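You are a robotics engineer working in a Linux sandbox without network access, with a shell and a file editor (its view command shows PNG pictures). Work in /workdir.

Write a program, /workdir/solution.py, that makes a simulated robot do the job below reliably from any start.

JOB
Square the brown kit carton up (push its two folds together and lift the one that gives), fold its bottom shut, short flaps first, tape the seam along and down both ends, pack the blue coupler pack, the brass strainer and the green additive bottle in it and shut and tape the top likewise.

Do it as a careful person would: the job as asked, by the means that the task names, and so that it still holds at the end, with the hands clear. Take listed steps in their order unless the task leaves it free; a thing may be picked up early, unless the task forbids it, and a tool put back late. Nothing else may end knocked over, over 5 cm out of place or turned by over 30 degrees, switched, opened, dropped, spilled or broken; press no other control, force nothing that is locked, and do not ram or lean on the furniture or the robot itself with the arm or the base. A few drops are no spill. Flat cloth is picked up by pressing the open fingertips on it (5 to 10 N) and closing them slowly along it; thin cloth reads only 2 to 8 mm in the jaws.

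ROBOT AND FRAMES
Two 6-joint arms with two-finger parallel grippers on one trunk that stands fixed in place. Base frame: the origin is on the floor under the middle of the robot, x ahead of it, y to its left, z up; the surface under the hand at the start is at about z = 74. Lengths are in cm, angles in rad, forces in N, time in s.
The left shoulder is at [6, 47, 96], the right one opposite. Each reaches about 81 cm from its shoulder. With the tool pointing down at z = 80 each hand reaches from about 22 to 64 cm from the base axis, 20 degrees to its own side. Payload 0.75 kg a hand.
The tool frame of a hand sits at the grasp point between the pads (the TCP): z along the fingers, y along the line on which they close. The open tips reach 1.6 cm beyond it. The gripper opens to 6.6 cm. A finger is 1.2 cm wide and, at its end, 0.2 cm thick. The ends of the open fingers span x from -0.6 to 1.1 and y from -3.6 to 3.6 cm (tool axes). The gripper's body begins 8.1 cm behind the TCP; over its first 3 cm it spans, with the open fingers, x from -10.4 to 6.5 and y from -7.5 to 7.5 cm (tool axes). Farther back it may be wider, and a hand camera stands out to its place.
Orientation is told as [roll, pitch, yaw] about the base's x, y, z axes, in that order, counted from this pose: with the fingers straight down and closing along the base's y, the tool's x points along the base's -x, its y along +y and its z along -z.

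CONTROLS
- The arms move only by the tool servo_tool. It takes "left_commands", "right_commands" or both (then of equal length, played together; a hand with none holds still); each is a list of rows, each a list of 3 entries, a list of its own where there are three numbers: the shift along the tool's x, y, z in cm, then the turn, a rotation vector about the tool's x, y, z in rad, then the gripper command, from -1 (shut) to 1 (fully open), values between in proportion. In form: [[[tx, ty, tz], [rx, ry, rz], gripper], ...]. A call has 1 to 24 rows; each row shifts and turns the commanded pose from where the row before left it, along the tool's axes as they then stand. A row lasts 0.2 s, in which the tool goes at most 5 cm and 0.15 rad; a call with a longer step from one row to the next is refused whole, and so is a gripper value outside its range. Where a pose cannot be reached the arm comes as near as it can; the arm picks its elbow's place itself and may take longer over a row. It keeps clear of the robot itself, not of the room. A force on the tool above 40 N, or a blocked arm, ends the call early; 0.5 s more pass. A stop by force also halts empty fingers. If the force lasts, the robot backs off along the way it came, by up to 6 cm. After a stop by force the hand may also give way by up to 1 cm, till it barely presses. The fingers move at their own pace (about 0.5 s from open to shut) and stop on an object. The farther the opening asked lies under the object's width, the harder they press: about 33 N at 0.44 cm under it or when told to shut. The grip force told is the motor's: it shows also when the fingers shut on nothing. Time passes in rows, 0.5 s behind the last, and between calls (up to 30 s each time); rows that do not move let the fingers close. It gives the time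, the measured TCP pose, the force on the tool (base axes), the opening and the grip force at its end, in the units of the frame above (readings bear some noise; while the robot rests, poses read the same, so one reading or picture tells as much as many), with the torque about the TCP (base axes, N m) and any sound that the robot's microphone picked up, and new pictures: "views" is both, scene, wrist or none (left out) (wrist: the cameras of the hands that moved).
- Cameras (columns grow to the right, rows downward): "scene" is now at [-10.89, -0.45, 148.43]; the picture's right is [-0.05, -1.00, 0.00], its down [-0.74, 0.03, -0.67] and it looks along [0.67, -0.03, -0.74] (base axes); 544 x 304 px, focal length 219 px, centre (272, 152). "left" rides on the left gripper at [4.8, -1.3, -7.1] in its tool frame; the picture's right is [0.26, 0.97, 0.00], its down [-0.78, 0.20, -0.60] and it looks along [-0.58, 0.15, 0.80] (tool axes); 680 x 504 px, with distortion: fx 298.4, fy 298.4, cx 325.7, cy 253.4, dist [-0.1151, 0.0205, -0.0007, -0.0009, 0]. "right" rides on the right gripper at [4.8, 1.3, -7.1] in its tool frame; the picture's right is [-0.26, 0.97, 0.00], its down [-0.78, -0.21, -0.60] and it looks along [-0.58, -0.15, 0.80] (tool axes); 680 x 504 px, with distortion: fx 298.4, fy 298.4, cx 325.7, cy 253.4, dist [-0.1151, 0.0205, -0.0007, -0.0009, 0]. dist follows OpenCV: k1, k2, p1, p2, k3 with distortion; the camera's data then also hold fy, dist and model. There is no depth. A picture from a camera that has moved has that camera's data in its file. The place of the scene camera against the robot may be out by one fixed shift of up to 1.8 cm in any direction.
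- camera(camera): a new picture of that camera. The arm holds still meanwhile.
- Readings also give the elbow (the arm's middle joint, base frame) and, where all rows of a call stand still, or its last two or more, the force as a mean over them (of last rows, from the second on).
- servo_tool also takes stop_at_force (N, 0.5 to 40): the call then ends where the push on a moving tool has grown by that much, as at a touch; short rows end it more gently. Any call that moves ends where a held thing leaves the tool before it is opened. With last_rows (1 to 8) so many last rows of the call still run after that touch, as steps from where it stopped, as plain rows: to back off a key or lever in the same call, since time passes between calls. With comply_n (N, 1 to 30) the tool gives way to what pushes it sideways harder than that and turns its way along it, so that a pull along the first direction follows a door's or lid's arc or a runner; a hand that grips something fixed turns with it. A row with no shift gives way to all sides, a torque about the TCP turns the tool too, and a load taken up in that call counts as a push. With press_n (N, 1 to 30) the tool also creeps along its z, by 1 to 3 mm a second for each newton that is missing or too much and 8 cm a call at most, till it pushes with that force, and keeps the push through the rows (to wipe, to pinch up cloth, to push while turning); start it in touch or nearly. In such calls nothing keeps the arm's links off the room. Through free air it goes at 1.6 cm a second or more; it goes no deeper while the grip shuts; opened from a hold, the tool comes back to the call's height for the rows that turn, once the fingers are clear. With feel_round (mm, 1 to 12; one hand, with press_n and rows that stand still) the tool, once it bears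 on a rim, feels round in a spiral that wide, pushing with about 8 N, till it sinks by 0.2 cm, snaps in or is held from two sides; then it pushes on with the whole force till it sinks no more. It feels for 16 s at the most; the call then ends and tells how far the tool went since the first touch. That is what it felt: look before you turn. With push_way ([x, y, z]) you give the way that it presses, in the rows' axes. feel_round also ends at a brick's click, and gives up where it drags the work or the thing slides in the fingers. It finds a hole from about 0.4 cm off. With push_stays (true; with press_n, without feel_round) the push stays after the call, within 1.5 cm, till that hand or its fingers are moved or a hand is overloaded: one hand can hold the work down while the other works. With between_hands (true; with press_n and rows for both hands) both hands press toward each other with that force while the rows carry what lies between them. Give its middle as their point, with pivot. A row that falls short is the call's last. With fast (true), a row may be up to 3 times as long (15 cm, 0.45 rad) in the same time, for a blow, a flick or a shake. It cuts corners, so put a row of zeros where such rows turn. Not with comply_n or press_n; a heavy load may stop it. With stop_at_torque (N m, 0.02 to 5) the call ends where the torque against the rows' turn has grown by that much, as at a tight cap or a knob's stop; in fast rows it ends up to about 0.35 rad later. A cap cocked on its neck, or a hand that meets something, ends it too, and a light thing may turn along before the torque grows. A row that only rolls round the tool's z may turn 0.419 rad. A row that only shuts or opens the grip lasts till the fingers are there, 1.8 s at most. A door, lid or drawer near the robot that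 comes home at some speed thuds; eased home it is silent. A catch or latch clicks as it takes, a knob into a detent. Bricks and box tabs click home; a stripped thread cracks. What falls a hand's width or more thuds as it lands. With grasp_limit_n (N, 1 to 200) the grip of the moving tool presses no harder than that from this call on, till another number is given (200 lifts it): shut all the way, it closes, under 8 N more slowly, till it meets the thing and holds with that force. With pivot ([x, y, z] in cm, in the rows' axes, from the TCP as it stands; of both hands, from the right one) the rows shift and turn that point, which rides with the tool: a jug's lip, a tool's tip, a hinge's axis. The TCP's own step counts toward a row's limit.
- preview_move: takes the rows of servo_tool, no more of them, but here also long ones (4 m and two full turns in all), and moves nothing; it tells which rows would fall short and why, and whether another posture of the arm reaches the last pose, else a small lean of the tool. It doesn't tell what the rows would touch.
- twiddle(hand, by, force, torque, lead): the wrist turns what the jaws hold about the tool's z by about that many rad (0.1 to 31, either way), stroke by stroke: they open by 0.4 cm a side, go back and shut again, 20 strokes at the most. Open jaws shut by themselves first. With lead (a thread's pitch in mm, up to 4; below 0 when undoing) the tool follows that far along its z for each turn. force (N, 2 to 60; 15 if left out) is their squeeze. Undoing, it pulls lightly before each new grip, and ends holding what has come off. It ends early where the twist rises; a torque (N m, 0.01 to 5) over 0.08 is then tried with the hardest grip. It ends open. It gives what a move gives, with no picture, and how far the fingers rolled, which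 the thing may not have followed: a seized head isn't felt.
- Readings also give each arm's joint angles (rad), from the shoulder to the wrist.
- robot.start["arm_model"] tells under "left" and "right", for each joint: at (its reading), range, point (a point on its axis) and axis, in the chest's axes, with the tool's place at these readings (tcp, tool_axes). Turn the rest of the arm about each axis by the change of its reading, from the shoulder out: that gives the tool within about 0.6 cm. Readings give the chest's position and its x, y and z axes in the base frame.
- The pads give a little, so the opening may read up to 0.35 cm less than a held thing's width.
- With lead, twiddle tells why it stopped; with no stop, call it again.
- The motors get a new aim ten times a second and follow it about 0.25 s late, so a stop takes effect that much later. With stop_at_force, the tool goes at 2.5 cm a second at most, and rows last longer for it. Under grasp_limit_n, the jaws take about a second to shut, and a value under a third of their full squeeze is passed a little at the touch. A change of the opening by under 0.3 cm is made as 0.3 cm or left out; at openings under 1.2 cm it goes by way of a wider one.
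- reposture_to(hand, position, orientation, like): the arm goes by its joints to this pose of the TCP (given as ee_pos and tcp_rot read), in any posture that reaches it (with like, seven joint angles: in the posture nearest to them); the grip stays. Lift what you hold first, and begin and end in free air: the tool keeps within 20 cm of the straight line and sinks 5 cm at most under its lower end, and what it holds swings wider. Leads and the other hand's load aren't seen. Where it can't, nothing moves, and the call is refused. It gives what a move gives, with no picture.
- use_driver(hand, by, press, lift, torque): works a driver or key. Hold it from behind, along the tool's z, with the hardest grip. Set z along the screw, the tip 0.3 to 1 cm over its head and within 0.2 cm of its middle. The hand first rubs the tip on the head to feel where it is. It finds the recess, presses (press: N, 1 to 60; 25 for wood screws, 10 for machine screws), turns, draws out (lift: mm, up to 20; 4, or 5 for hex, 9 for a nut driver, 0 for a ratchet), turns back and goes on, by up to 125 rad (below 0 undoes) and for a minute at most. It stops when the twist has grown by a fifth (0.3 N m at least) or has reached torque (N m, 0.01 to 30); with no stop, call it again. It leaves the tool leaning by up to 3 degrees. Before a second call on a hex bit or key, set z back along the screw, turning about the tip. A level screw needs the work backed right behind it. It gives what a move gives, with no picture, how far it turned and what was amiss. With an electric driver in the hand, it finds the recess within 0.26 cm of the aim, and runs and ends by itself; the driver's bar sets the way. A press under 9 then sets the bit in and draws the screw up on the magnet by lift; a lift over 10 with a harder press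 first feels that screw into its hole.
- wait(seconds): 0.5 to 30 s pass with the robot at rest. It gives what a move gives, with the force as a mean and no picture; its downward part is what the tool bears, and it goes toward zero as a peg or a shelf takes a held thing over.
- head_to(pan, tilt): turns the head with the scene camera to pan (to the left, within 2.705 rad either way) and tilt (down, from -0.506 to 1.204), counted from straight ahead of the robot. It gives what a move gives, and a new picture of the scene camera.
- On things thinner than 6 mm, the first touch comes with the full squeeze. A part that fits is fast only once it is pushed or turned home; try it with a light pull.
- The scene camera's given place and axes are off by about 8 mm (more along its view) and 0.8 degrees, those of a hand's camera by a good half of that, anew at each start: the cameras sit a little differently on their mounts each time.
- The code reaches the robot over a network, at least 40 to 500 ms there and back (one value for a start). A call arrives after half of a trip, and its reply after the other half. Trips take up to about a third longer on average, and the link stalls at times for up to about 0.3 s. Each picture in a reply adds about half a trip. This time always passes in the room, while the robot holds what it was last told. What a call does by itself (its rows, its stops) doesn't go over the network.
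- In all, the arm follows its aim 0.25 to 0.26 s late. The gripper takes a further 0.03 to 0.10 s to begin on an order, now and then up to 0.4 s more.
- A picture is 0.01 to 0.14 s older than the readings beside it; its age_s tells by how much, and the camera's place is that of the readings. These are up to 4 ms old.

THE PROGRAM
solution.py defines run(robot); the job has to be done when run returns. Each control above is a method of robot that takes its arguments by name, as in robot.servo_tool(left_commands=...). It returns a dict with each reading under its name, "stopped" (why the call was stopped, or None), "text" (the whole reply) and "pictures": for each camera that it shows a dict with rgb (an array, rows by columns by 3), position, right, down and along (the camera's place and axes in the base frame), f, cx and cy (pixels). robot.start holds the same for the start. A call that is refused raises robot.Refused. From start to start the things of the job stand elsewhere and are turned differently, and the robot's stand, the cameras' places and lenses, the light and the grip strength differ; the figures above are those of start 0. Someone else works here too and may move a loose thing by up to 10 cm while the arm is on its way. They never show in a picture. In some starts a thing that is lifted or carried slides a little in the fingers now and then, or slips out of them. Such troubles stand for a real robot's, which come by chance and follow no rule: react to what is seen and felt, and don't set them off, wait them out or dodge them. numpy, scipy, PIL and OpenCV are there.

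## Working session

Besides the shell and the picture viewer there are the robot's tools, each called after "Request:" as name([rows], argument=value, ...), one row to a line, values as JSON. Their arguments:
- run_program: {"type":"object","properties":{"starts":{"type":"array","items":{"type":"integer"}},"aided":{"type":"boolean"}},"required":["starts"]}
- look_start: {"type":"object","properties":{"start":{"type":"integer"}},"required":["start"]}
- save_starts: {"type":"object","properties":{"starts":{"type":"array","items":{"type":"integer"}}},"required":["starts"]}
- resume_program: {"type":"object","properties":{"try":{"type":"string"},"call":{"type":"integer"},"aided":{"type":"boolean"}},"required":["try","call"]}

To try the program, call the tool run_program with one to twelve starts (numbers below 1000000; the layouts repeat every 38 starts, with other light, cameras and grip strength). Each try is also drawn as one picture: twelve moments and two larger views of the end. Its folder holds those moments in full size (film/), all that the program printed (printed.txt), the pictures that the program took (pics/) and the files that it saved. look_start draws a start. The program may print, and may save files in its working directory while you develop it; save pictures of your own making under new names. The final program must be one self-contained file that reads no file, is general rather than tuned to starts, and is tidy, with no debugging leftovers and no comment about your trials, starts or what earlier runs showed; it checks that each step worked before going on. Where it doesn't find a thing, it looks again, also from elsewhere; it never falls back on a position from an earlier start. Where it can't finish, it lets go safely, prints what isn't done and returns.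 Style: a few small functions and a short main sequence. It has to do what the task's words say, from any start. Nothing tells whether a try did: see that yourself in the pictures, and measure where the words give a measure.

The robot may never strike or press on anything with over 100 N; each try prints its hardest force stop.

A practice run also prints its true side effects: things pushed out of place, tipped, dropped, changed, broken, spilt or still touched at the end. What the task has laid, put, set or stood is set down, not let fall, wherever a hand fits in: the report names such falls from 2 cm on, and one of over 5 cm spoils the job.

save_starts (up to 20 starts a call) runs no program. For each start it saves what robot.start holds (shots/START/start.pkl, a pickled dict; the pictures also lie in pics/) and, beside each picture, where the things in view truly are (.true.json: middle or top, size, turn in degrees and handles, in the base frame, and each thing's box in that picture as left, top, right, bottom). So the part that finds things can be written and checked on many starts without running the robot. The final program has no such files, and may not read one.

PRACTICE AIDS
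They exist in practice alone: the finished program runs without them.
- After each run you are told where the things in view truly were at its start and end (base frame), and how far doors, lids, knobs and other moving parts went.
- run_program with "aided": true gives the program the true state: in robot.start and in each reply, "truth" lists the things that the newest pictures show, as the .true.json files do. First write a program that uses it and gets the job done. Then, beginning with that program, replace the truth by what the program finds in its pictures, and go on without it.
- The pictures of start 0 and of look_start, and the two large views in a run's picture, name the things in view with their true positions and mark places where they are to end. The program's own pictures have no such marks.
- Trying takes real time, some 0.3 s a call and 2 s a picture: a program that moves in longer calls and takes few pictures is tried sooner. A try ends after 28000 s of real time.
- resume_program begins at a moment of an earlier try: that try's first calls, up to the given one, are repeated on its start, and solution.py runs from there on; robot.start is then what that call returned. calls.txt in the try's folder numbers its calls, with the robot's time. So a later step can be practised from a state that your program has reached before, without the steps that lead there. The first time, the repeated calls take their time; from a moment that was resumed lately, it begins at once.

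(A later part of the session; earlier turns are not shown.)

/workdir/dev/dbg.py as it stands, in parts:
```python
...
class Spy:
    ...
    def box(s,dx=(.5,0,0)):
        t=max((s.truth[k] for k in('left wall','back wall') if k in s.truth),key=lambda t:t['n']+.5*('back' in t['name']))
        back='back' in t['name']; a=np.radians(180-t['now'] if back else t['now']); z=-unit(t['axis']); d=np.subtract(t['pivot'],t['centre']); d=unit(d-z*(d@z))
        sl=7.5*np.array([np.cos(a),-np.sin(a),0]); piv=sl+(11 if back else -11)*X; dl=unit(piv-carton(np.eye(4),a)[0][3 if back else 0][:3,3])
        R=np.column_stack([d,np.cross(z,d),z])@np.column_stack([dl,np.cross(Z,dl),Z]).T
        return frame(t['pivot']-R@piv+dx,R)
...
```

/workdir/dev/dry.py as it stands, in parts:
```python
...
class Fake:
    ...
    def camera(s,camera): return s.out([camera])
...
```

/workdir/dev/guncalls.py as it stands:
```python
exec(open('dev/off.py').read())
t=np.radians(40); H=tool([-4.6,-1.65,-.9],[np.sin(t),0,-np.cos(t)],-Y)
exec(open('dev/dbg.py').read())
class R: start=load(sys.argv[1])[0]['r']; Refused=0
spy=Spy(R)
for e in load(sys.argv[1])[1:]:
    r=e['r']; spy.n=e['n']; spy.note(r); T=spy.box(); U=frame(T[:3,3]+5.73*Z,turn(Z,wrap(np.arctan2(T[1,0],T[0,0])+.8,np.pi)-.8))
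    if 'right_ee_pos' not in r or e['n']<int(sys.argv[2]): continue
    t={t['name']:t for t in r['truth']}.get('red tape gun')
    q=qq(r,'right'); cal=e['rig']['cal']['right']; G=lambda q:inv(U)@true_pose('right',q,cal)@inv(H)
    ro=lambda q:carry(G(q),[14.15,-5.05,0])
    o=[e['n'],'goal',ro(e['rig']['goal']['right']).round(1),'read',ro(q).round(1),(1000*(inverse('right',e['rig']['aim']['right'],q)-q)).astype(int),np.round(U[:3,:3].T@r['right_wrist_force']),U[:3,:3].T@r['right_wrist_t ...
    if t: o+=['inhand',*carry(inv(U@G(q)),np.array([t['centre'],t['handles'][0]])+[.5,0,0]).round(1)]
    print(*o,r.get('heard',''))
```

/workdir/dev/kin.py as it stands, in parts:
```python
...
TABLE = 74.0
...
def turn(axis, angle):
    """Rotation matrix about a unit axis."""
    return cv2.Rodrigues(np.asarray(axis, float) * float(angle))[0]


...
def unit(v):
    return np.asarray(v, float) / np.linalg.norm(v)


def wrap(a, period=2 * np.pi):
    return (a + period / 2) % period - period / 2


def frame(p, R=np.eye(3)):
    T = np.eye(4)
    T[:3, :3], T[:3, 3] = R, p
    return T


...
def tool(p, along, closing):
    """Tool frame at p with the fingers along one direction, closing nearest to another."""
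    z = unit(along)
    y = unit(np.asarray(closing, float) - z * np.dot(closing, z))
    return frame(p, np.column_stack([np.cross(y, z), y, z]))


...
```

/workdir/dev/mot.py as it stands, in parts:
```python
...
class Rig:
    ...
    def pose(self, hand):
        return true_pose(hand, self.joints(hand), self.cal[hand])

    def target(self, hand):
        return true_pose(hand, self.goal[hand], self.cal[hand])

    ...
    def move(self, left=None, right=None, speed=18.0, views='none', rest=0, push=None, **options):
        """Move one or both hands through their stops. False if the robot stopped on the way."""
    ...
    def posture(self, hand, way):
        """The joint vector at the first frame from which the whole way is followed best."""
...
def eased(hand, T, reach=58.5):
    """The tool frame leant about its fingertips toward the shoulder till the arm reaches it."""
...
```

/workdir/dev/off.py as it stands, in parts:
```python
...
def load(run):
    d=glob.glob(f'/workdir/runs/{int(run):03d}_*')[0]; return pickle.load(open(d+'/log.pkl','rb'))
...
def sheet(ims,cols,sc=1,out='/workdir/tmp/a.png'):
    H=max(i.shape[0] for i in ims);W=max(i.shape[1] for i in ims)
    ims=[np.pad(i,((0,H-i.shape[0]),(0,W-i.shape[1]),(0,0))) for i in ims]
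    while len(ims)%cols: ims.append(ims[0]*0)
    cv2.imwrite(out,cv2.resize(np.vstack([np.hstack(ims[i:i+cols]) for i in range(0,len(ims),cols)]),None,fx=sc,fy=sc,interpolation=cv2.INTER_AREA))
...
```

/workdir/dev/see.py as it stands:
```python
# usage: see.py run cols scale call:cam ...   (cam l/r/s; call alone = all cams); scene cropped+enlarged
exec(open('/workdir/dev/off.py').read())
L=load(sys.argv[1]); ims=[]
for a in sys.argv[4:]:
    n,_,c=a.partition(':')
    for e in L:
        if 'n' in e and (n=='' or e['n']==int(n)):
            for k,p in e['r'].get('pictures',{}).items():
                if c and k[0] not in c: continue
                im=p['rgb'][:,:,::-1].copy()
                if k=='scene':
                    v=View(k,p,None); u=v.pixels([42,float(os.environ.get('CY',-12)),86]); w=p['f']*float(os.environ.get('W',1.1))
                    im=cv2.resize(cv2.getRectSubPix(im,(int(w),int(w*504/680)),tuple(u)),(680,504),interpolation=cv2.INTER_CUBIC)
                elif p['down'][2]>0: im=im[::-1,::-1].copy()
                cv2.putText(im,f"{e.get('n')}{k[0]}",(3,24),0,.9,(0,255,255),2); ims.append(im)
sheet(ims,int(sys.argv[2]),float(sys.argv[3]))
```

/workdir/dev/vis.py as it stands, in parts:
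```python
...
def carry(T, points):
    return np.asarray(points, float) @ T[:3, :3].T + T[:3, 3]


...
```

```bash
cd /workdir && python3 dev/guncalls.py 42 108 && python3 dev/guncalls.py 38 108; ls runs/042_start19 runs/042_start19/film; python3 dev/see.py 42 2 1 :
```

```text
108 goal [-11.1  -3.7 -17.2] read [-10.9  -3.6 -17.2] [  4   7   4 -11  -3  27] [ 0.  0. 10.] [ 0.09 -0.35 -0.05] 
109 goal [-11.1  -3.7 -17.3] read [-10.9  -3.6 -17.3] [  4   7   4 -11  -3  27] [-1.  1.  9.] [ 0.06 -0.38 -0.03] 
110 goal [-11.   -3.9  -9.3] read [-11.1  -4.   -9.3] [  2 -28 -22 -12   4  12] [ 0.  0. -3.] [ 0.04 -0.03 -0.04] 
111 goal [14.6 -7.7  6.2] read [14.6 -7.8  6.3] [ -1 -22  -1  -8   6  13] [3. 2. 2.] [ 0.01 -0.11 -0.01] 
112 goal [ 34.6 -34.2   6. ] read [ 34.6 -34.    6.1] [ -5 -23   5   1   1   7] [4. 1. 0.] [-0.04 -0.05  0.01] inhand [ -0.1   0.  -22.1] [ -9.4  -1.6 -22.1] 
113 goal [ 34.6 -34.2 -16.1] read [ 34.7 -34.4 -16.1] [  0   2 -11   0   8  -3] [-2. -1.  2.] [-0.05  0.04  0.02] inhand [ 0.   0.1 -0. ] [-9.2 -1.6  0. ] 
114 goal [ 34.6 -34.2 -16.1] read [ 34.8 -34.3 -16. ] [ 3 -2 -8  5  1 -1] [-4. -1.  4.] [-0.   -0.21 -0.01] inhand [ 0.   0.1 -0. ] [-9.4 -1.7  0.1] 
115 goal [ 37.3 -32.8   3.9] read [ 37.3 -32.9   3.9] [  9 -33 -23 -11  -2  26] [-0.  0. -7.] [-0.21  0.26  0.02] inhand [ 0.2 -0.1 -0.5] [-9.  -1.8  0.8] 
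116 goal [15.4 -0.3  8.4] read [15.5 -0.3  8.6] [  4  -6 -32  11   5   9] [-4. -4. -7.] [-0.11 -0.24 -0.09] inhand [ 0.1  0.1 -0.4] [-9.2 -1.6  1. ] 
117 goal [16.9  1.2  3.5] read [16.9  1.2  3.9] [  4  -9 -32   7   0  -3] [-6. -5. -8.] [ 0.05 -0.02 -0.06] inhand [ 0.2  0.1 -0.3] [-9.  -1.6  1.1] 
118 goal [14.7  0.1 -5.6] read [14.7  0.  -6. ] [  3 -60  -4  13 -10  -6] [ 5.  5. -3.] [-0.07  0.1   0.08] inhand [ 0.1  0.2 -0.3] [-9.1 -1.6  1. ] 
119 goal [12.4  0.  -5. ] read [12.4 -0.1 -5.4] [ 20 -56  -7  12   0  34] [ 8.  6. -5.] [-0.02 -0.56 -0.05] inhand [ 0.2  0.1 -0.4] [-9.1 -1.7  0.9] 
120 goal [12.5 -0.1 -3.5] read [12.4 -0.2 -3.9] [ 17 -55 -23  20   8  30] [ 3. -0. -8.] [ 0.07 -0.65 -0.15] inhand [ 0.2  0.1 -0.4] [-9.1 -1.7  0.9] 
121 goal [12.5 -0.1 -2. ] read [12.3 -0.2 -2.1] [ 15 -39 -14  24   1  21] [ 1. -3. -8.] [ 0.06 -0.55 -0.14] inhand [ 0.1  0.1 -0.3] [-9.1 -1.7  1. ] 
122 goal [12.5 -0.1 -0.3] read [12.3  0.  -0.4] [ 15 -16 -27  14  11  33] [-0. -3. -7.] [ 0.06 -0.58 -0.12] inhand [ 0.2  0.2 -0.3] [-9.1 -1.7  0.9] 
123 goal [ 9.8 -0.1  1.3] read [9.  0.3 1.5] [  6 -46  -6   0  -7  -2] [4. 6. 1.] [-0.03  0.15  0.1 ] inhand [ 0.2  0.2 -0.3] [-9.1 -1.7  1. ] 
124 goal [ 7.3 -0.1  1.1] read [6.6 0.2 1.5] [  8 -38   1   0 -11  -3] [3. 6. 1.] [-0.05  0.16  0.03] inhand [ 0.2  0.1 -0.3] [-9.  -1.8  0.9] 
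125 goal [ 4.3 -0.1  1.1] read [3.7 0.2 1.5] [  8 -36   0  -4  -9   3] [3. 5. 2.] [-0.06  0.07  0.02] inhand [ 0.2  0.1 -0.4] [-9.  -1.7  0.9] 
112 goal [-6.9 -5.5 -8.8] read [-7.  -5.4 -8.7] [  1 -34 -12  -5  -1  11] [-0.  0. -2.] [ 0.09 -0.05 -0.03] 
113 goal [16.2 -9.6  6.2] read [16.  -9.5  6.2] [ -4 -28   3   2  -1   4] [ 3.  2. -1.] [ 0.02 -0.11 -0.06] 
114 goal [ 33.8 -36.6   7. ] read [ 33.7 -36.5   6.9] [ -4 -19  -1   1   1   3] [ 4. -1.  1.] [0.04 0.08 0.03] 
115 goal [ 34.2 -36.4 -15. ] read [ 34.3 -36.4 -15. ] [ 0 -1 -4  9  9 -4] [-1. -1.  4.] [-0.06  0.08 -0.04] inhand [ 0.3  0.1 -0.9] [-9.  -1.6 -0.8] 
116 goal [ 33.8 -36.7 -15. ] read [ 34.1 -36.7 -15. ] [ 2 -5 -4  7  1  0] [-3. -0.  4.] [-0.2   0.24  0.02] inhand [ 0.3  0.1 -0.9] [-9.1 -1.7 -0.8] 
117 goal [ 36.6 -35.5   5. ] read [ 36.4 -35.3   4.3] [  4 -34 -19  -9   0  24] [ 2.  0. -7.] [-0.25  0.15 -0.06] inhand [ 0.4 -0.1 -0.8] [-9.1 -1.8 -0.8] 
118 goal [15.3 -1.9  9.1] read [15.3 -2.2  8.4] [  3 -11 -20  13  -2   1] [-4. -4. -6.] [-0.07 -0.15 -0.04] inhand [ 0.3  0.1 -0.7] [-9.1 -1.6 -0.6] 
119 goal [16.8  0.   4.1] read [16.6 -0.2  3.6] [  4 -18 -13   8  -7 -11] [-7. -5. -8.] [ 0.02 -0.01 -0.07] inhand [ 0.3  0.2 -0.6] [-9.1 -1.7 -0.6] 
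120 goal [14.4 -1.1 -4. ] read [14.3 -1.4 -5.4] [  2 -64   1  14 -12  -4] [ 6.  6. -2.] [-0.09  0.09  0.09] inhand [ 0.2  0.2 -0.6] [-9.1 -1.6 -0.6] 
121 goal [12.2 -1.1 -4. ] read [12.3 -1.5 -5.3] [  7 -66   6   5 -16   3] [ 5.  4. -3.] [-0.12 -0.01  0.06] inhand [ 0.2  0.1 -0.7] [-9.1 -1.7 -0.7] 
122 goal [12.2 -1.1  0.2] read [12.2 -1.3 -0.8] [  1 -23 -13  13  -3   0] [-2. -4. -7.] [ 0.11 -0.04 -0.04] inhand [ 0.3  0.2 -0.6] [-9.  -1.7 -0.6] 
123 goal [ 8.9 -1.   1.6] read [11.1 -1.7  0.8] [ 20 -53   6  22  -5  42] [ 9.  5. -1.] [-0.02 -0.8   0.03] inhand [ 0.2  0.3 -0.7] [-9.  -1.8 -0.6] rip
124 goal [ 7.5 -0.8  1.6] read [ 9.6 -1.4  0.9] [ 20 -53   7  17  -8  44] [ 9.  5. -0.] [ 0.01 -0.74  0.  ] inhand [ 0.2  0.6 -0.7] [-8.9 -2.2 -0.6] 
runs/042_start19:
calls.txt
film
film.png
log.pkl
pics
printed.txt
solution.py

runs/042_start19/film:
00_206s.png
01_207s.png
02_207s.png
03_220s.png
04_235s.png
05_248s.png
06_248s.png
07_261s.png
08_271s.png
09_273s.png
10_273s.png
11_273s.png
```

View /workdir/tmp/a.png

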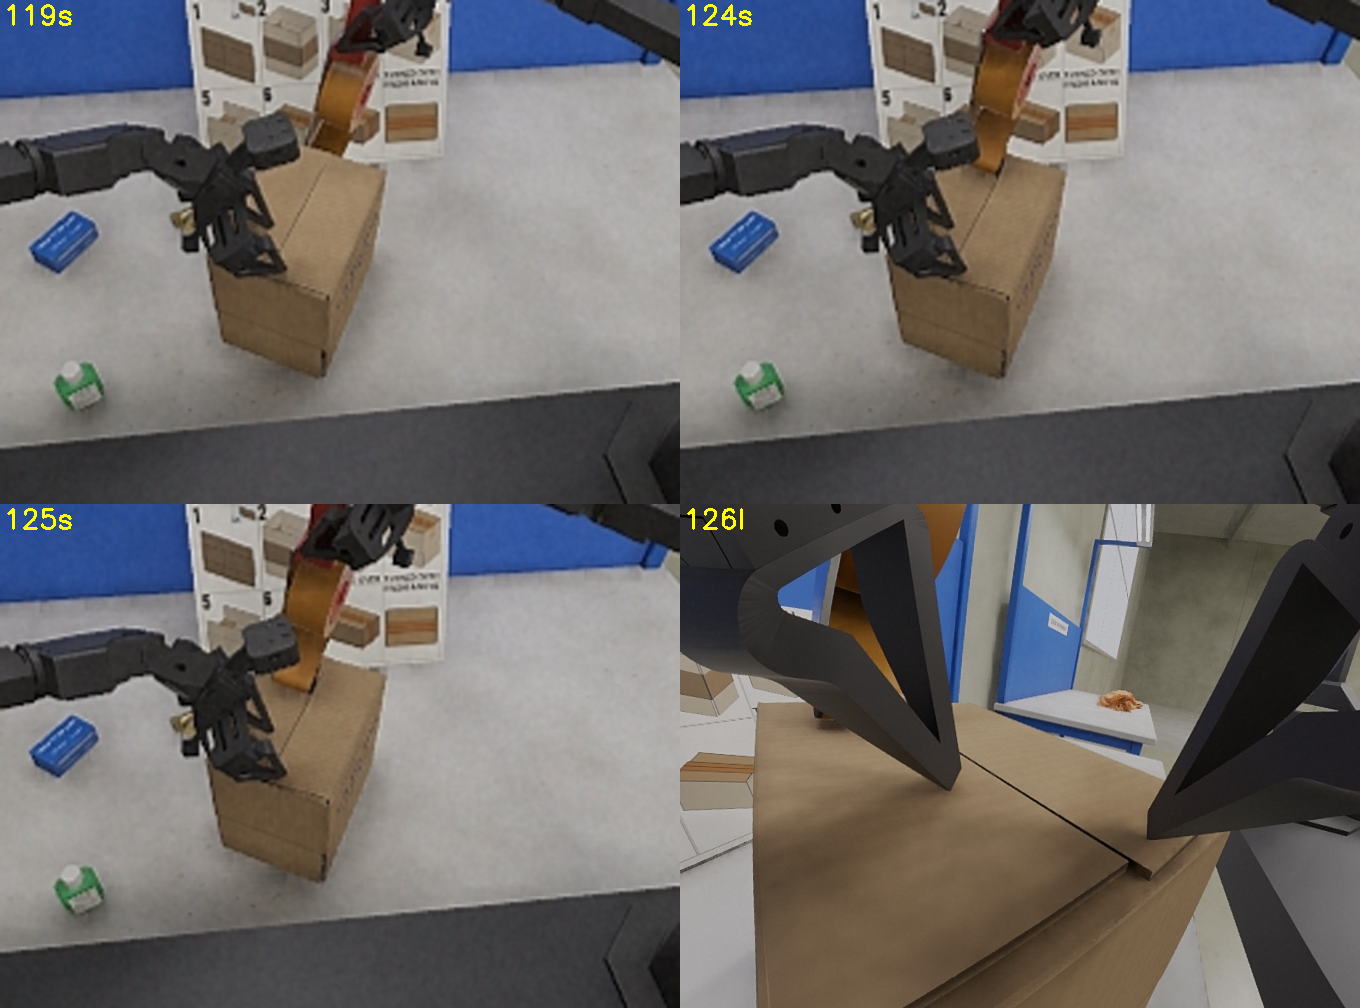

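```bash
cd /workdir && cat > tmp/leaf.py <<'E'
exec(open('/workdir/dev/off.py').read())
best=[]
for d in sorted(glob.glob('runs/*')):
    try: L=pickle.load(open(d+'/log.pkl','rb'))
    except Exception as ex: continue
    for e in L:
        for n,p in e['r'].get('pictures',{}).items():
            if n=='scene': continue
            al=np.array(p['along']); pos=np.array(p['position']); w=np.array([68,-15,85])-pos
            if al@unit(w)>.75: best.append((np.linalg.norm(w),d,e.get('n'),n,p['rgb'],p['down'][2]))
best.sort(key=lambda b:b[0])
for b in best[:8]: print(b[:4])
sheet([b[4][:,:,::-1] for b in best[:4]],2)
print(json.dumps(json.load(open(glob.glob('shots/19/pics/*scene*.true.json')[0])))[:5000])
E
python3 tmp/leaf.py
```

```text
(np.float64(30.70077849175815), 'runs/036_start19', 101, 'right')
(np.float64(30.714761923218614), 'runs/037_start19', None, 'right')
(np.float64(30.714761923218614), 'runs/041_start19', None, 'right')
(np.float64(30.714761923218614), 'runs/042_start19', None, 'right')
(np.float64(31.082836099686915), 'runs/034_start19', 95, 'right')
(np.float64(31.439995229007266), 'runs/006_start19', None, 'right')
(np.float64(33.27370433240038), 'runs/009_start19', 23, 'right')
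(np.float64(34.70938057643784), 'runs/034_start19', 105, 'right')
{"time_s": 0.0, "things": [{"name": "brown kit carton", "centre": [40.0, -7.5, 74.2], "size": [22.0, 11.1, 0.4], "yaw": -90.0, "tilt": 0, "foot_top_z": [74.0, 74.3]}, {"name": "blue coupler pack", "centre": [53.9, 27.3, 75.7], "size": [9.0, 4.8, 3.4], "yaw": -37.0, "tilt": 0, "foot_top_z": [74.0, 77.4], "box": [145, 159, 173, 184]}, {"name": "brown kit carton inside", "top": [35.0, -7.5, 81.8], "size": [20.8, 13.8], "yaw": -90.0}, {"name": "brass strainer", "centre": [57.4, 8.2, 75.2], "size": [5.2, 4.7, 2.4], "yaw": 121.0, "tilt": 0, "foot_top_z": [74.0, 76.4], "box": [201, 151, 215, 163]}, {"name": "green additive bottle", "centre": [30.4, 18.5, 77.9], "size": [5.0, 3.2, 7.8], "yaw": 127.0, "tilt": 0, "foot_top_z": [74.0, 81.8], "box": [170, 209, 190, 230]}, {"name": "brown kit carton left bottom flap", "centre": [31.0, -4.0, 74.8], "handles": [[28.0, -6.4, 74.9]], "moves": "turns", "axis": [0.0, -1.0, 0.03], "pivot": [34.8, -4.0, 74.8], "now": 0.0, "shut_open": [90.0, 0.0], "box": [227, 194, 271, 222]}, {"name": "brown kit carton front bottom flap", "centre": [30.6, -7.5, 74.2], "handles": [[27.6, -3.9, 74.2]], "moves": "turns", "axis": [0.0, 1.0, 0.0], "pivot": [34.4, -7.5, 74.2], "now": 0.0, "shut_open": [90.0, 0.0], "box": [229, 196, 290, 224]}, {"name": "brown kit carton back bottom flap", "centre": [30.6, -22.5, 75.1], "handles": [[27.6, -26.1, 75.1]], "moves": "turns", "axis": [0.0, -1.0, 0.0], "pivot": [34.4, -22.5, 75.1], "now": 0.0, "shut_open": [90.0, 0.0], "box": [268, 184, 330, 213]}, {"name": "brown kit carton left wall", "centre": [40.0, -4.0, 74.8], "moves": "turns", "axis": [-1.0, 0.0, 0.0], "pivot": [40.0, -11.5, 74.9], "now": 2.0, "shut_open": [90.0, 0.0], "box": [223, 172, 267, 203]},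 {"name": "brown kit carton back wall", "centre": [40.0, -22.5, 75.1], "moves": "turns", "axis": [-1.0, 0.0, 0.0], "pivot": [40.0, -33.5, 74.9], "now": 178.0, "shut_open": [90.0, 0.0], "box": [261, 162, 324, 195]}, {"name": "brown kit carton left top flap", "centre": [49.0, -4.0, 74.8], "handles": [[52.0, -4.0, 74.8]], "moves": "turns", "axis": [0.0, 1.0, -0.03], "pivot": [45.2, -4.0, 74.8], "now": 0.0, "shut_open": [90.0, 0.0], "box": [222, 158, 260, 179]}, {"name": "brown kit carton front top flap", "centre": [49.4, -7.5, 74.2], "handles": [[52.4, -7.5, 74.2]], "moves": "turns", "axis": [0.0, -1.0, 0.0], "pivot": [45.6, -7.5, 74.2], "now": 0.0, "shut_open": [90.0, 0.0]}, {"name": "brown kit carton back top flap", "centre": [49.4, -22.5, 75.1], "handles": [[52.4, -22.5, 75.1]], "moves": "turns", "axis": [0.0, 1.0, 0.0], "pivot": [45.6, -22.5, 75.1], "now": 0.0, "shut_open": [90.0, 0.0], "box": [258, 149, 312, 171]}]}
```

View /workdir/tmp/a.png

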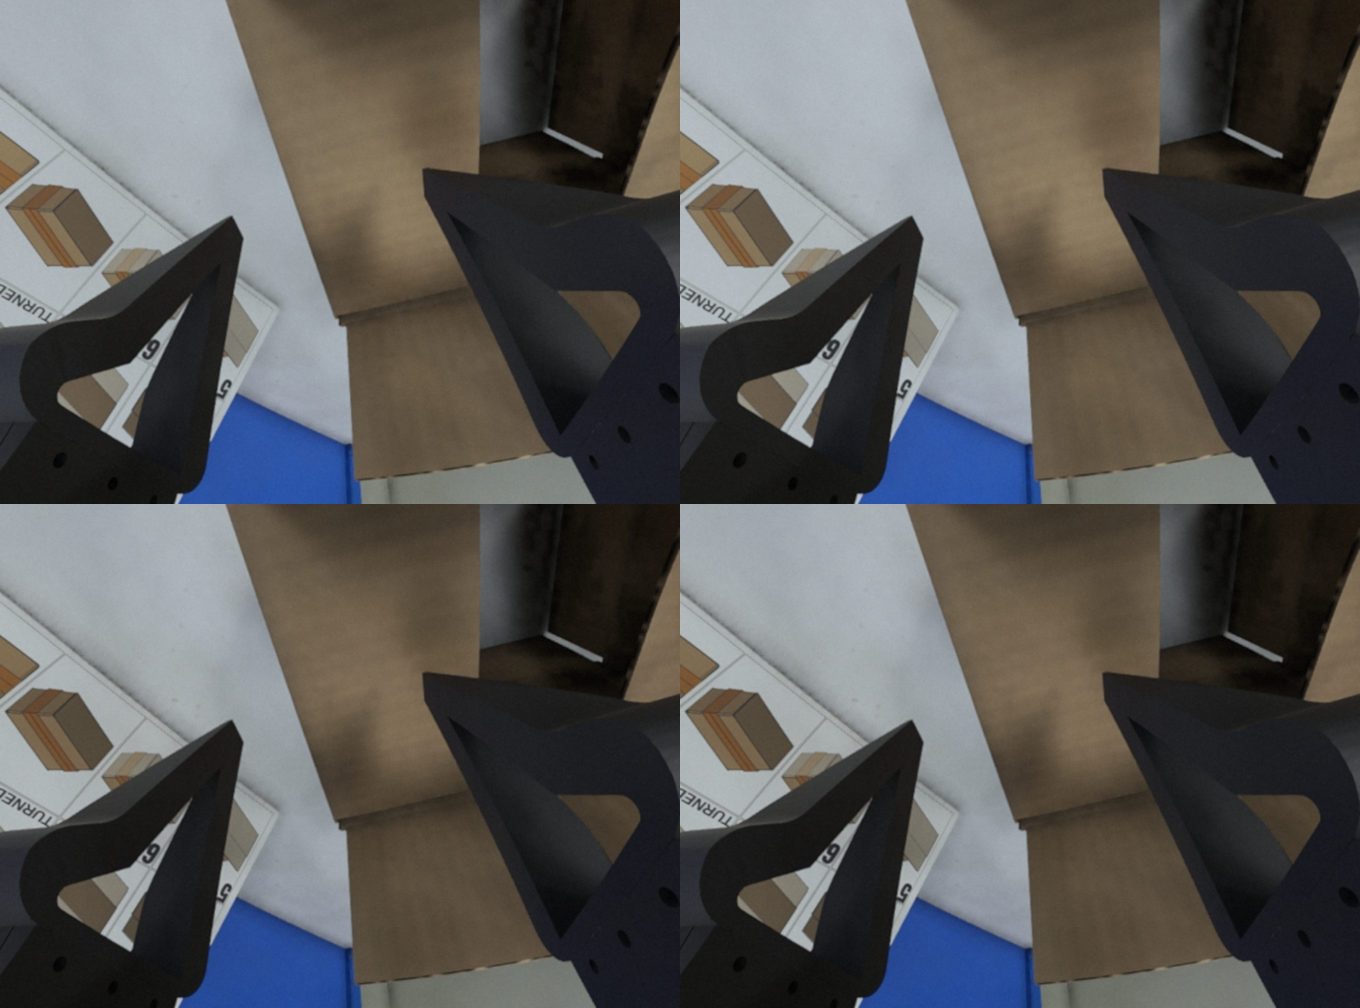

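```bash
cd /workdir && cat > dev/e18.py <<'E'
def main(rig,spy):
    rig.move(right=eased('right',frame([0,-8,8])@rig.target('right')))
    for eye,t,r in (([48,-26,104],[70,-15,84],0),([45,-42,95],[48,-50,77],0),([58,-38,88],[54,-52,77],1.5)):
        T=tool(eye,np.subtract(t,eye),Y if r==0 else X)@inv(tool([4.8,1.3,-7.1],[-.2,-.05,1],Y))
        rig.move(right=rig.posture('right',[T]),views='wrist',rest=1)
E
./mk -r 42 110 e18
```

```text
resume runs/042_start19 110
dry ok
```

Request:
resume_program(try="042_start19", call=110, aided=true)

```text
start 19: the program ran to its end; ended at 240 s after 4 calls; force stops 0; side effects: kit carton back bottom is still touched; kit carton front bottom is still touched; picture: runs/043_start19/film.png
truly, at the start (base frame, cm): brown kit carton middle [40.0, -7.5, 74.2], turned -90.0 degrees; blue coupler pack middle [53.9, 27.3, 75.7], turned -37.0 degrees; brown kit carton inside top [35.0, -7.5, 81.8], turned -90.0 degrees; brass strainer middle [57.4, 8.2, 75.2], turned 121.0 degrees; green additive bottle middle [30.4, 18.5, 77.9], turned 127.0 degrees; brown kit carton left bottom flap middle [31.0, -4.0, 74.8], turned to 0.0 degrees (shut 90.0, open 0.0); brown kit carton front bottom flap middle [30.6, -7.5, 74.2], turned to 0.0 degrees (shut 90.0, open 0.0); brown kit carton back bottom flap middle [30.6, -22.5, 75.1], turned to 0.0 degrees (shut 90.0, open 0.0); brown kit carton left wall middle [40.0, -4.0, 74.8], turned to 2.0 degrees (shut 90.0, open 0.0); brown kit carton back wall middle [40.0, -22.5, 75.1], turned to 178.0 degrees (shut 90.0, open 0.0); brown kit carton left top flap middle [49.0, -4.0, 74.8], turned to 0.0 degrees (shut 90.0, open 0.0); brown kit carton front top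 flap middle [49.4, -7.5, 74.2], turned to 0.0 degrees (shut 90.0, open 0.0); brown kit carton back top flap middle [49.4, -22.5, 75.1], turned to 0.0 degrees (shut 90.0, open 0.0)
truly, at the end (base frame, cm): brown kit carton middle [37.2, -14.3, 87.3], turned -27.0 degrees; blue coupler pack middle [53.9, 27.3, 75.7], turned -37.0 degrees; brown kit carton inside top [40.6, -7.5, 92.2], turned -27.0 degrees; brass strainer middle [57.4, 8.2, 75.2], turned 121.0 degrees; green additive bottle middle [27.7, 21.8, 77.9], turned 117.0 degrees; brown kit carton left bottom flap middle [34.3, -4.4, 92.1], turned to 93.5 degrees (shut 90.0, open 0.0); brown kit carton left wall middle [31.1, -2.5, 87.1], turned to 87.4 degrees (shut 90.0, open 0.0); brown kit carton back bottom flap middle [43.0, -4.3, 92.8], turned to 90.4 degrees (shut 90.0, open 0.0); brown kit carton front bottom flap middle [38.9, -10.9, 92.8], turned to 90.4 degrees (shut 90.0, open 0.0); brown kit carton back wall middle [44.8, -1.0, 87.3], turned to 92.6 degrees (shut 90.0, open 0.0); red tape gun middle [41.6, -50.1, 76.9], turned 5.0 degrees; brown kit carton left top flap middle [31.1, -2.5, 78.1], turned to -0.2 degrees (shut 90.0, open 0.0); brown kit carton back top flap middle [44.9, -1.0, 77.9], turned to 0.2 degrees (shut 90.0, open 0.0); brown kit carton front top flap middle [37.3, -14.3, 77.9], turned to 1.2 degrees (shut 90.0, open 0.0); brown kit carton right wall middle [50.9, -12.8, 87.4], turned to 87.4 degrees (shut 90.0, open 0.0); brown kit carton right top flap middle [51.0, -12.8, 78.4], turned to 0.4 degrees (shut 90.0, open 0.0)
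truly, parts that move: brown kit carton left bottom flap turns from 90 (shut) to 0 (open) degrees: 0 at the start, 0 to 93.5 on the way, 93.5 at the end; brown kit carton front bottom flap turns from 90 (shut) to 0 (open) degrees: 0 at the start, 0 to 90.4 on the way, 90.4 at the end; brown kit carton back bottom flap turns from 90 (shut) to 0 (open) degrees: 0 at the start, 0 to 90.4 on the way, 90.4 at the end; brown kit carton left wall turns from 90 (shut) to 0 (open) degrees: 2 at the start, 2 to 87.5 on the way, 87.4 at the end; brown kit carton back wall turns from 90 (shut) to 0 (open) degrees: 178 at the start, 92.5 to 178 on the way, 92.6 at the end; brown kit carton left top flap turns from 90 (shut) to 0 (open) degrees: 0 at the start, -0.2 to 0 on the way, -0.2 at the end; brown kit carton front top flap turns from 90 (shut) to 0 (open) degrees: 0 at the start, 0 to 2.1 on the way, 1.2 at the end; brown kit carton back top flap turns from 90 (shut) to 0 (open) degrees: 0 at the start, -0.6 to 0.9 on the way, 0.2 at the end
```

```bash
cd /workdir && python3 dev/see.py 43 2 1 :
```

```text
(no output)
```

View /workdir/tmp/a.png

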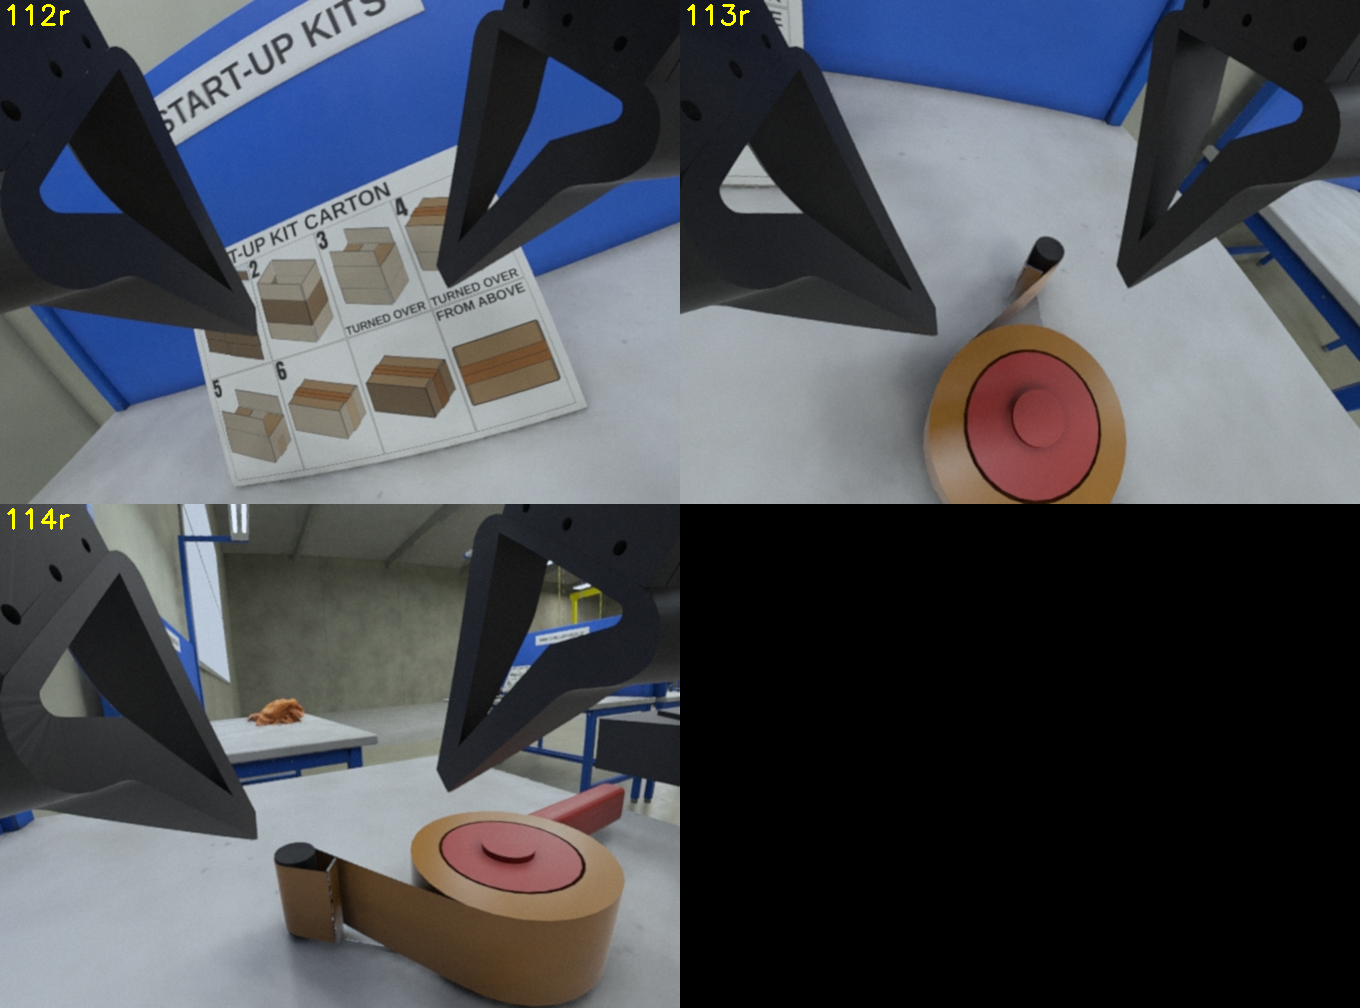

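```bash
cd /workdir && cat > dev/e19.py <<'E'
def stand(spy):
    T=spy.box(); return frame([T[0,3],T[1,3],TABLE],turn(Z,wrap(np.arctan2(T[1,0],T[0,0])+.8,np.pi)-.8))
t=np.radians(40); H=inv(frame([.1,.2,-.3],turn(Y,.14)))@tool([-4.6,-1.65,-.9],[np.sin(t),0,-np.cos(t)],-Y)
def main(rig,spy):
    spy.camera(camera='scene'); U=stand(spy); top=18.9
    rig.load['right']=[(carry(inv(H),[3.3,0,0]),4.2*Z)]; rig.point['right']=carry(inv(H),[14.15,-5.05,0])
    def gun(s,z,tilt):
        a=np.radians(tilt); return U@tool([s,0,top+z],-Y,[np.cos(a),0,np.sin(a)])@frame([-14.15,5.05,0])@H
    def st(tag):
        r=rig.reply; print(spy.n,tag,carry(inv(U)@rig.pose('right'),rig.point['right'])-top*Z,np.round(U[:3,:3].T@r['right_wrist_force']),U[:3,:3].T@r['right_wrist_torque'],r['right_grip_width'],r.get('heard'),(inv(U)@stand(spy))[:2,3])
    rig.move(right=gun(14.5,-5.5,-3),speed=6,rest=1,views='wrist'); st('near')
    for f in (3,4.5,6):
        rig.move(right=gun(12.5,-5,-3),speed=3,rest=4,push={'right':-f*U[:3,0]}); st(f)
        rig.move(right=gun(12.5,-2.5,-3),speed=3,rest=1,views='both'); st('up')
        if rig.reply.get('heard'): break
        rig.move(right=gun(13.5,-5,-3),speed=3,rest=1,push={'right':0*Z}); st('back')
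    rig.move(right=gun(12.5,-.3,-3),speed=3,rest=1); st('up')
    rig.move(right=[gun(12.3,.9,0),gun(11.4,1.4,2),gun(9.5,1.2,5)],speed=3,rest=1,push={'right':-2*U[:3,0]}); st('over')
    for s,f in ((8,3),(6,7),(4,12)): rig.move(right=gun(s,1.,8),speed=3,rest=1,views='scene',push={'right':-2*U[:3,0]-f*Z}); st(s)
    spy.camera(camera='left')
E
./mk -r 42 118 e19
```

```text
resume runs/042_start19 118
120 near [14.54  0.34 -5.33] [ 5.  5. -3.] [-0.07  0.1   0.08] 0.0 None [0. 0.]
121 3 [11.15  0.72 -3.41] [ 5.  5. -3.] [-0.07  0.1   0.08] 0.0 None [0. 0.]
122 up [11.09  0.66 -2.25] [ 5.  5. -3.] [-0.07  0.1   0.08] 0.0 None [0. 0.]
123 back [13.7   0.13 -5.37] [ 5.  5. -3.] [-0.07  0.1   0.08] 0.0 None [0. 0.]
124 4.5 [10.42  0.87 -3.37] [ 5.  5. -3.] [-0.07  0.1   0.08] 0.0 None [0. 0.]
125 up [10.36  0.83 -2.2 ] [ 5.  5. -3.] [-0.07  0.1   0.08] 0.0 None [0. 0.]
126 back [13.7   0.13 -5.37] [ 5.  5. -3.] [-0.07  0.1   0.08] 0.0 None [0. 0.]
127 6 [ 9.7   1.03 -3.33] [ 5.  5. -3.] [-0.07  0.1   0.08] 0.0 None [0. 0.]
128 up [ 9.64  0.99 -2.13] [ 5.  5. -3.] [-0.07  0.1   0.08] 0.0 None [0. 0.]
129 back [13.7   0.13 -5.37] [ 5.  5. -3.] [-0.07  0.1   0.08] 0.0 None [0. 0.]
130 up [12.52  0.3  -0.14] [ 5.  5. -3.] [-0.07  0.1   0.08] 0.0 None [0. 0.]
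131 over [8.61 0.48 2.73] [ 5.  5. -3.] [-0.07  0.1   0.08] 0.0 None [0. 0.]
132 8 [7.07 0.26 1.89] [ 5.  5. -3.] [-0.07  0.1   0.08] 0.0 None [0. 0.]
133 6 [ 4.97 -0.06  1.09] [ 5.  5. -3.] [-0.07  0.1   0.08] 0.0 None [0. 0.]
134 4 [ 2.84 -0.48  0.12] [ 5.  5. -3.] [-0.07  0.1   0.08] 0.0 None [0. 0.]
dry ok
```

Request:
resume_program(try="042_start19", call=118, aided=true)

```text
start 19: the program ran to its end; ended at 290 s after 17 calls; force stops 0; side effects: kit carton back bottom is still touched; kit carton front bottom is still touched; picture: runs/044_start19/film.png
truly, at the start (base frame, cm): brown kit carton middle [40.0, -7.5, 74.2], turned -90.0 degrees; blue coupler pack middle [53.9, 27.3, 75.7], turned -37.0 degrees; brown kit carton inside top [35.0, -7.5, 81.8], turned -90.0 degrees; brass strainer middle [57.4, 8.2, 75.2], turned 121.0 degrees; green additive bottle middle [30.4, 18.5, 77.9], turned 127.0 degrees; brown kit carton left bottom flap middle [31.0, -4.0, 74.8], turned to 0.0 degrees (shut 90.0, open 0.0); brown kit carton front bottom flap middle [30.6, -7.5, 74.2], turned to 0.0 degrees (shut 90.0, open 0.0); brown kit carton back bottom flap middle [30.6, -22.5, 75.1], turned to 0.0 degrees (shut 90.0, open 0.0); brown kit carton left wall middle [40.0, -4.0, 74.8], turned to 2.0 degrees (shut 90.0, open 0.0); brown kit carton back wall middle [40.0, -22.5, 75.1], turned to 178.0 degrees (shut 90.0, open 0.0); brown kit carton left top flap middle [49.0, -4.0, 74.8], turned to 0.0 degrees (shut 90.0, open 0.0); brown kit carton front top flap middle [49.4, -7.5, 74.2], turned to 0.0 degrees (shut 90.0, open 0.0); brown kit carton back top flap middle [49.4, -22.5, 75.1], turned to 0.0 degrees (shut 90.0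, open 0.0)
truly, at the end (base frame, cm): brown kit carton middle [37.3, -14.4, 87.1], turned -28.0 degrees; blue coupler pack middle [53.9, 27.3, 75.7], turned -37.0 degrees; brown kit carton inside top [40.8, -7.6, 92.1], turned -28.0 degrees; brass strainer middle [57.4, 8.2, 75.2], turned 121.0 degrees; green additive bottle middle [27.7, 21.8, 77.9], turned 117.0 degrees; brown kit carton left bottom flap middle [34.5, -4.4, 92.1], turned to 93.4 degrees (shut 90.0, open 0.0); brown kit carton back bottom flap middle [43.2, -4.4, 93.2], turned to 82.5 degrees (shut 90.0, open 0.0); brown kit carton front bottom flap middle [39.0, -11.0, 93.1], turned to 84.4 degrees (shut 90.0, open 0.0); brown kit carton left wall middle [31.2, -2.5, 87.1], turned to 87.5 degrees (shut 90.0, open 0.0); brown kit carton back wall middle [44.9, -1.1, 87.1], turned to 92.5 degrees (shut 90.0, open 0.0); brown kit carton right bottom flap middle [47.7, -11.0, 92.1], turned to 94.0 degrees (shut 90.0, open 0.0); brown kit carton left top flap middle [31.2, -2.5, 78.2], turned to -0.2 degrees (shut 90.0, open 0.0); brown kit carton right wall middle [51.0, -12.9, 87.1], turned to 87.5 degrees (shut 90.0, open 0.0); brown kit carton front top flap middle [37.3, -14.3, 77.8], turned to 1.2 degrees (shut 90.0, open 0.0); leaflet middle [77.9, -15.0, 87.3], turned -90.0 degrees
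truly, parts that move: brown kit carton left bottom flap turns from 90 (shut) to 0 (open) degrees: 0 at the start, 0 to 93.5 on the way, 93.4 at the end; brown kit carton front bottom flap turns from 90 (shut) to 0 (open) degrees: 0 at the start, 0 to 90.4 on the way, 84.4 at the end; brown kit carton back bottom flap turns from 90 (shut) to 0 (open) degrees: 0 at the start, 0 to 90.4 on the way, 82.5 at the end; brown kit carton left wall turns from 90 (shut) to 0 (open) degrees: 2 at the start, 2 to 87.5 on the way, 87.5 at the end; brown kit carton back wall turns from 90 (shut) to 0 (open) degrees: 178 at the start, 92.5 to 178 on the way, 92.5 at the end; brown kit carton left top flap turns from 90 (shut) to 0 (open) degrees: 0 at the start, -0.2 to 0 on the way, -0.2 at the end; brown kit carton front top flap turns from 90 (shut) to 0 (open) degrees: 0 at the start, 0 to 1.2 on the way, 1.2 at the end; brown kit carton back top flap turns from 90 (shut) to 0 (open) degrees: 0 at the start, 0 to 0 on the way, 0 at the end
120 near [14.08  0.13 -7.28] [-5. -5. -2.] [ 0.06 -0.06 -0.04] 0.0 None [-0.  0.]
121 3 [10.65  0.28 -6.98] [5. 6. 0.] [-0.08  0.02  0.02] 0.0 None [-0.  0.]
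122 up [10.53  0.28 -4.35] [-3. -5. -2.] [ 0.09 -0.05 -0.05] 0.0 None [-0.  0.]
123 back [13.04  0.21 -6.83] [-0. -0.  0.] [-0.09  0.03  0.06] 0.0 None [-0.  0.]
124 4.5 [10.08  0.38 -7.01] [4. 5. 1.] [-0.1   0.02  0.09] 0.0 None [-0.  0.]
125 up [ 9.62  0.53 -4.38] [-4. -4. -2.] [ 0.09 -0.03 -0.01] 0.0 None [-0.  0.]
126 back [13.    0.19 -6.83] [-1.  1.  2.] [-0.08 -0.01  0.05] 0.0 None [-0.  0.]
127 6 [ 9.33  0.57 -7.02] [4. 5. 1.] [-0.12  0.03  0.06] 0.0 None [-0.  0.]
128 up [ 9.18  0.74 -4.4 ] [-4. -5. -2.] [ 0.09 -0.06 -0.05] 0.0 None [-0.  0.]
129 back [13.12  0.19 -6.87] [0. 0. 2.] [-0.08  0.05  0.06] 0.0 None [-0.  0.]
130 up [12.04 -0.12 -3.44] [-1. -3. -3.] [ 0.09 -0.04 -0.02] 0.0 None [-0.  0.]
131 over [ 8.31  0.16 -0.76] [4. 6. 2.] [-0.05  0.08  0.08] 0.0 None [-0.  0.]
132 8 [ 6.88 -0.02 -1.6 ] [3. 5. 2.] [-0.11  0.06  0.07] 0.0 None [-0.  0.]
133 6 [ 4.67 -0.33 -2.27] [2. 5. 1.] [-0.01  0.07  0.02] 0.0 None [-0.  0.]
134 4 [ 2.52 -0.79 -3.22] [2. 6. 1.] [-0.04  0.09  0.06] 0.0 None [-0.  0.]
```

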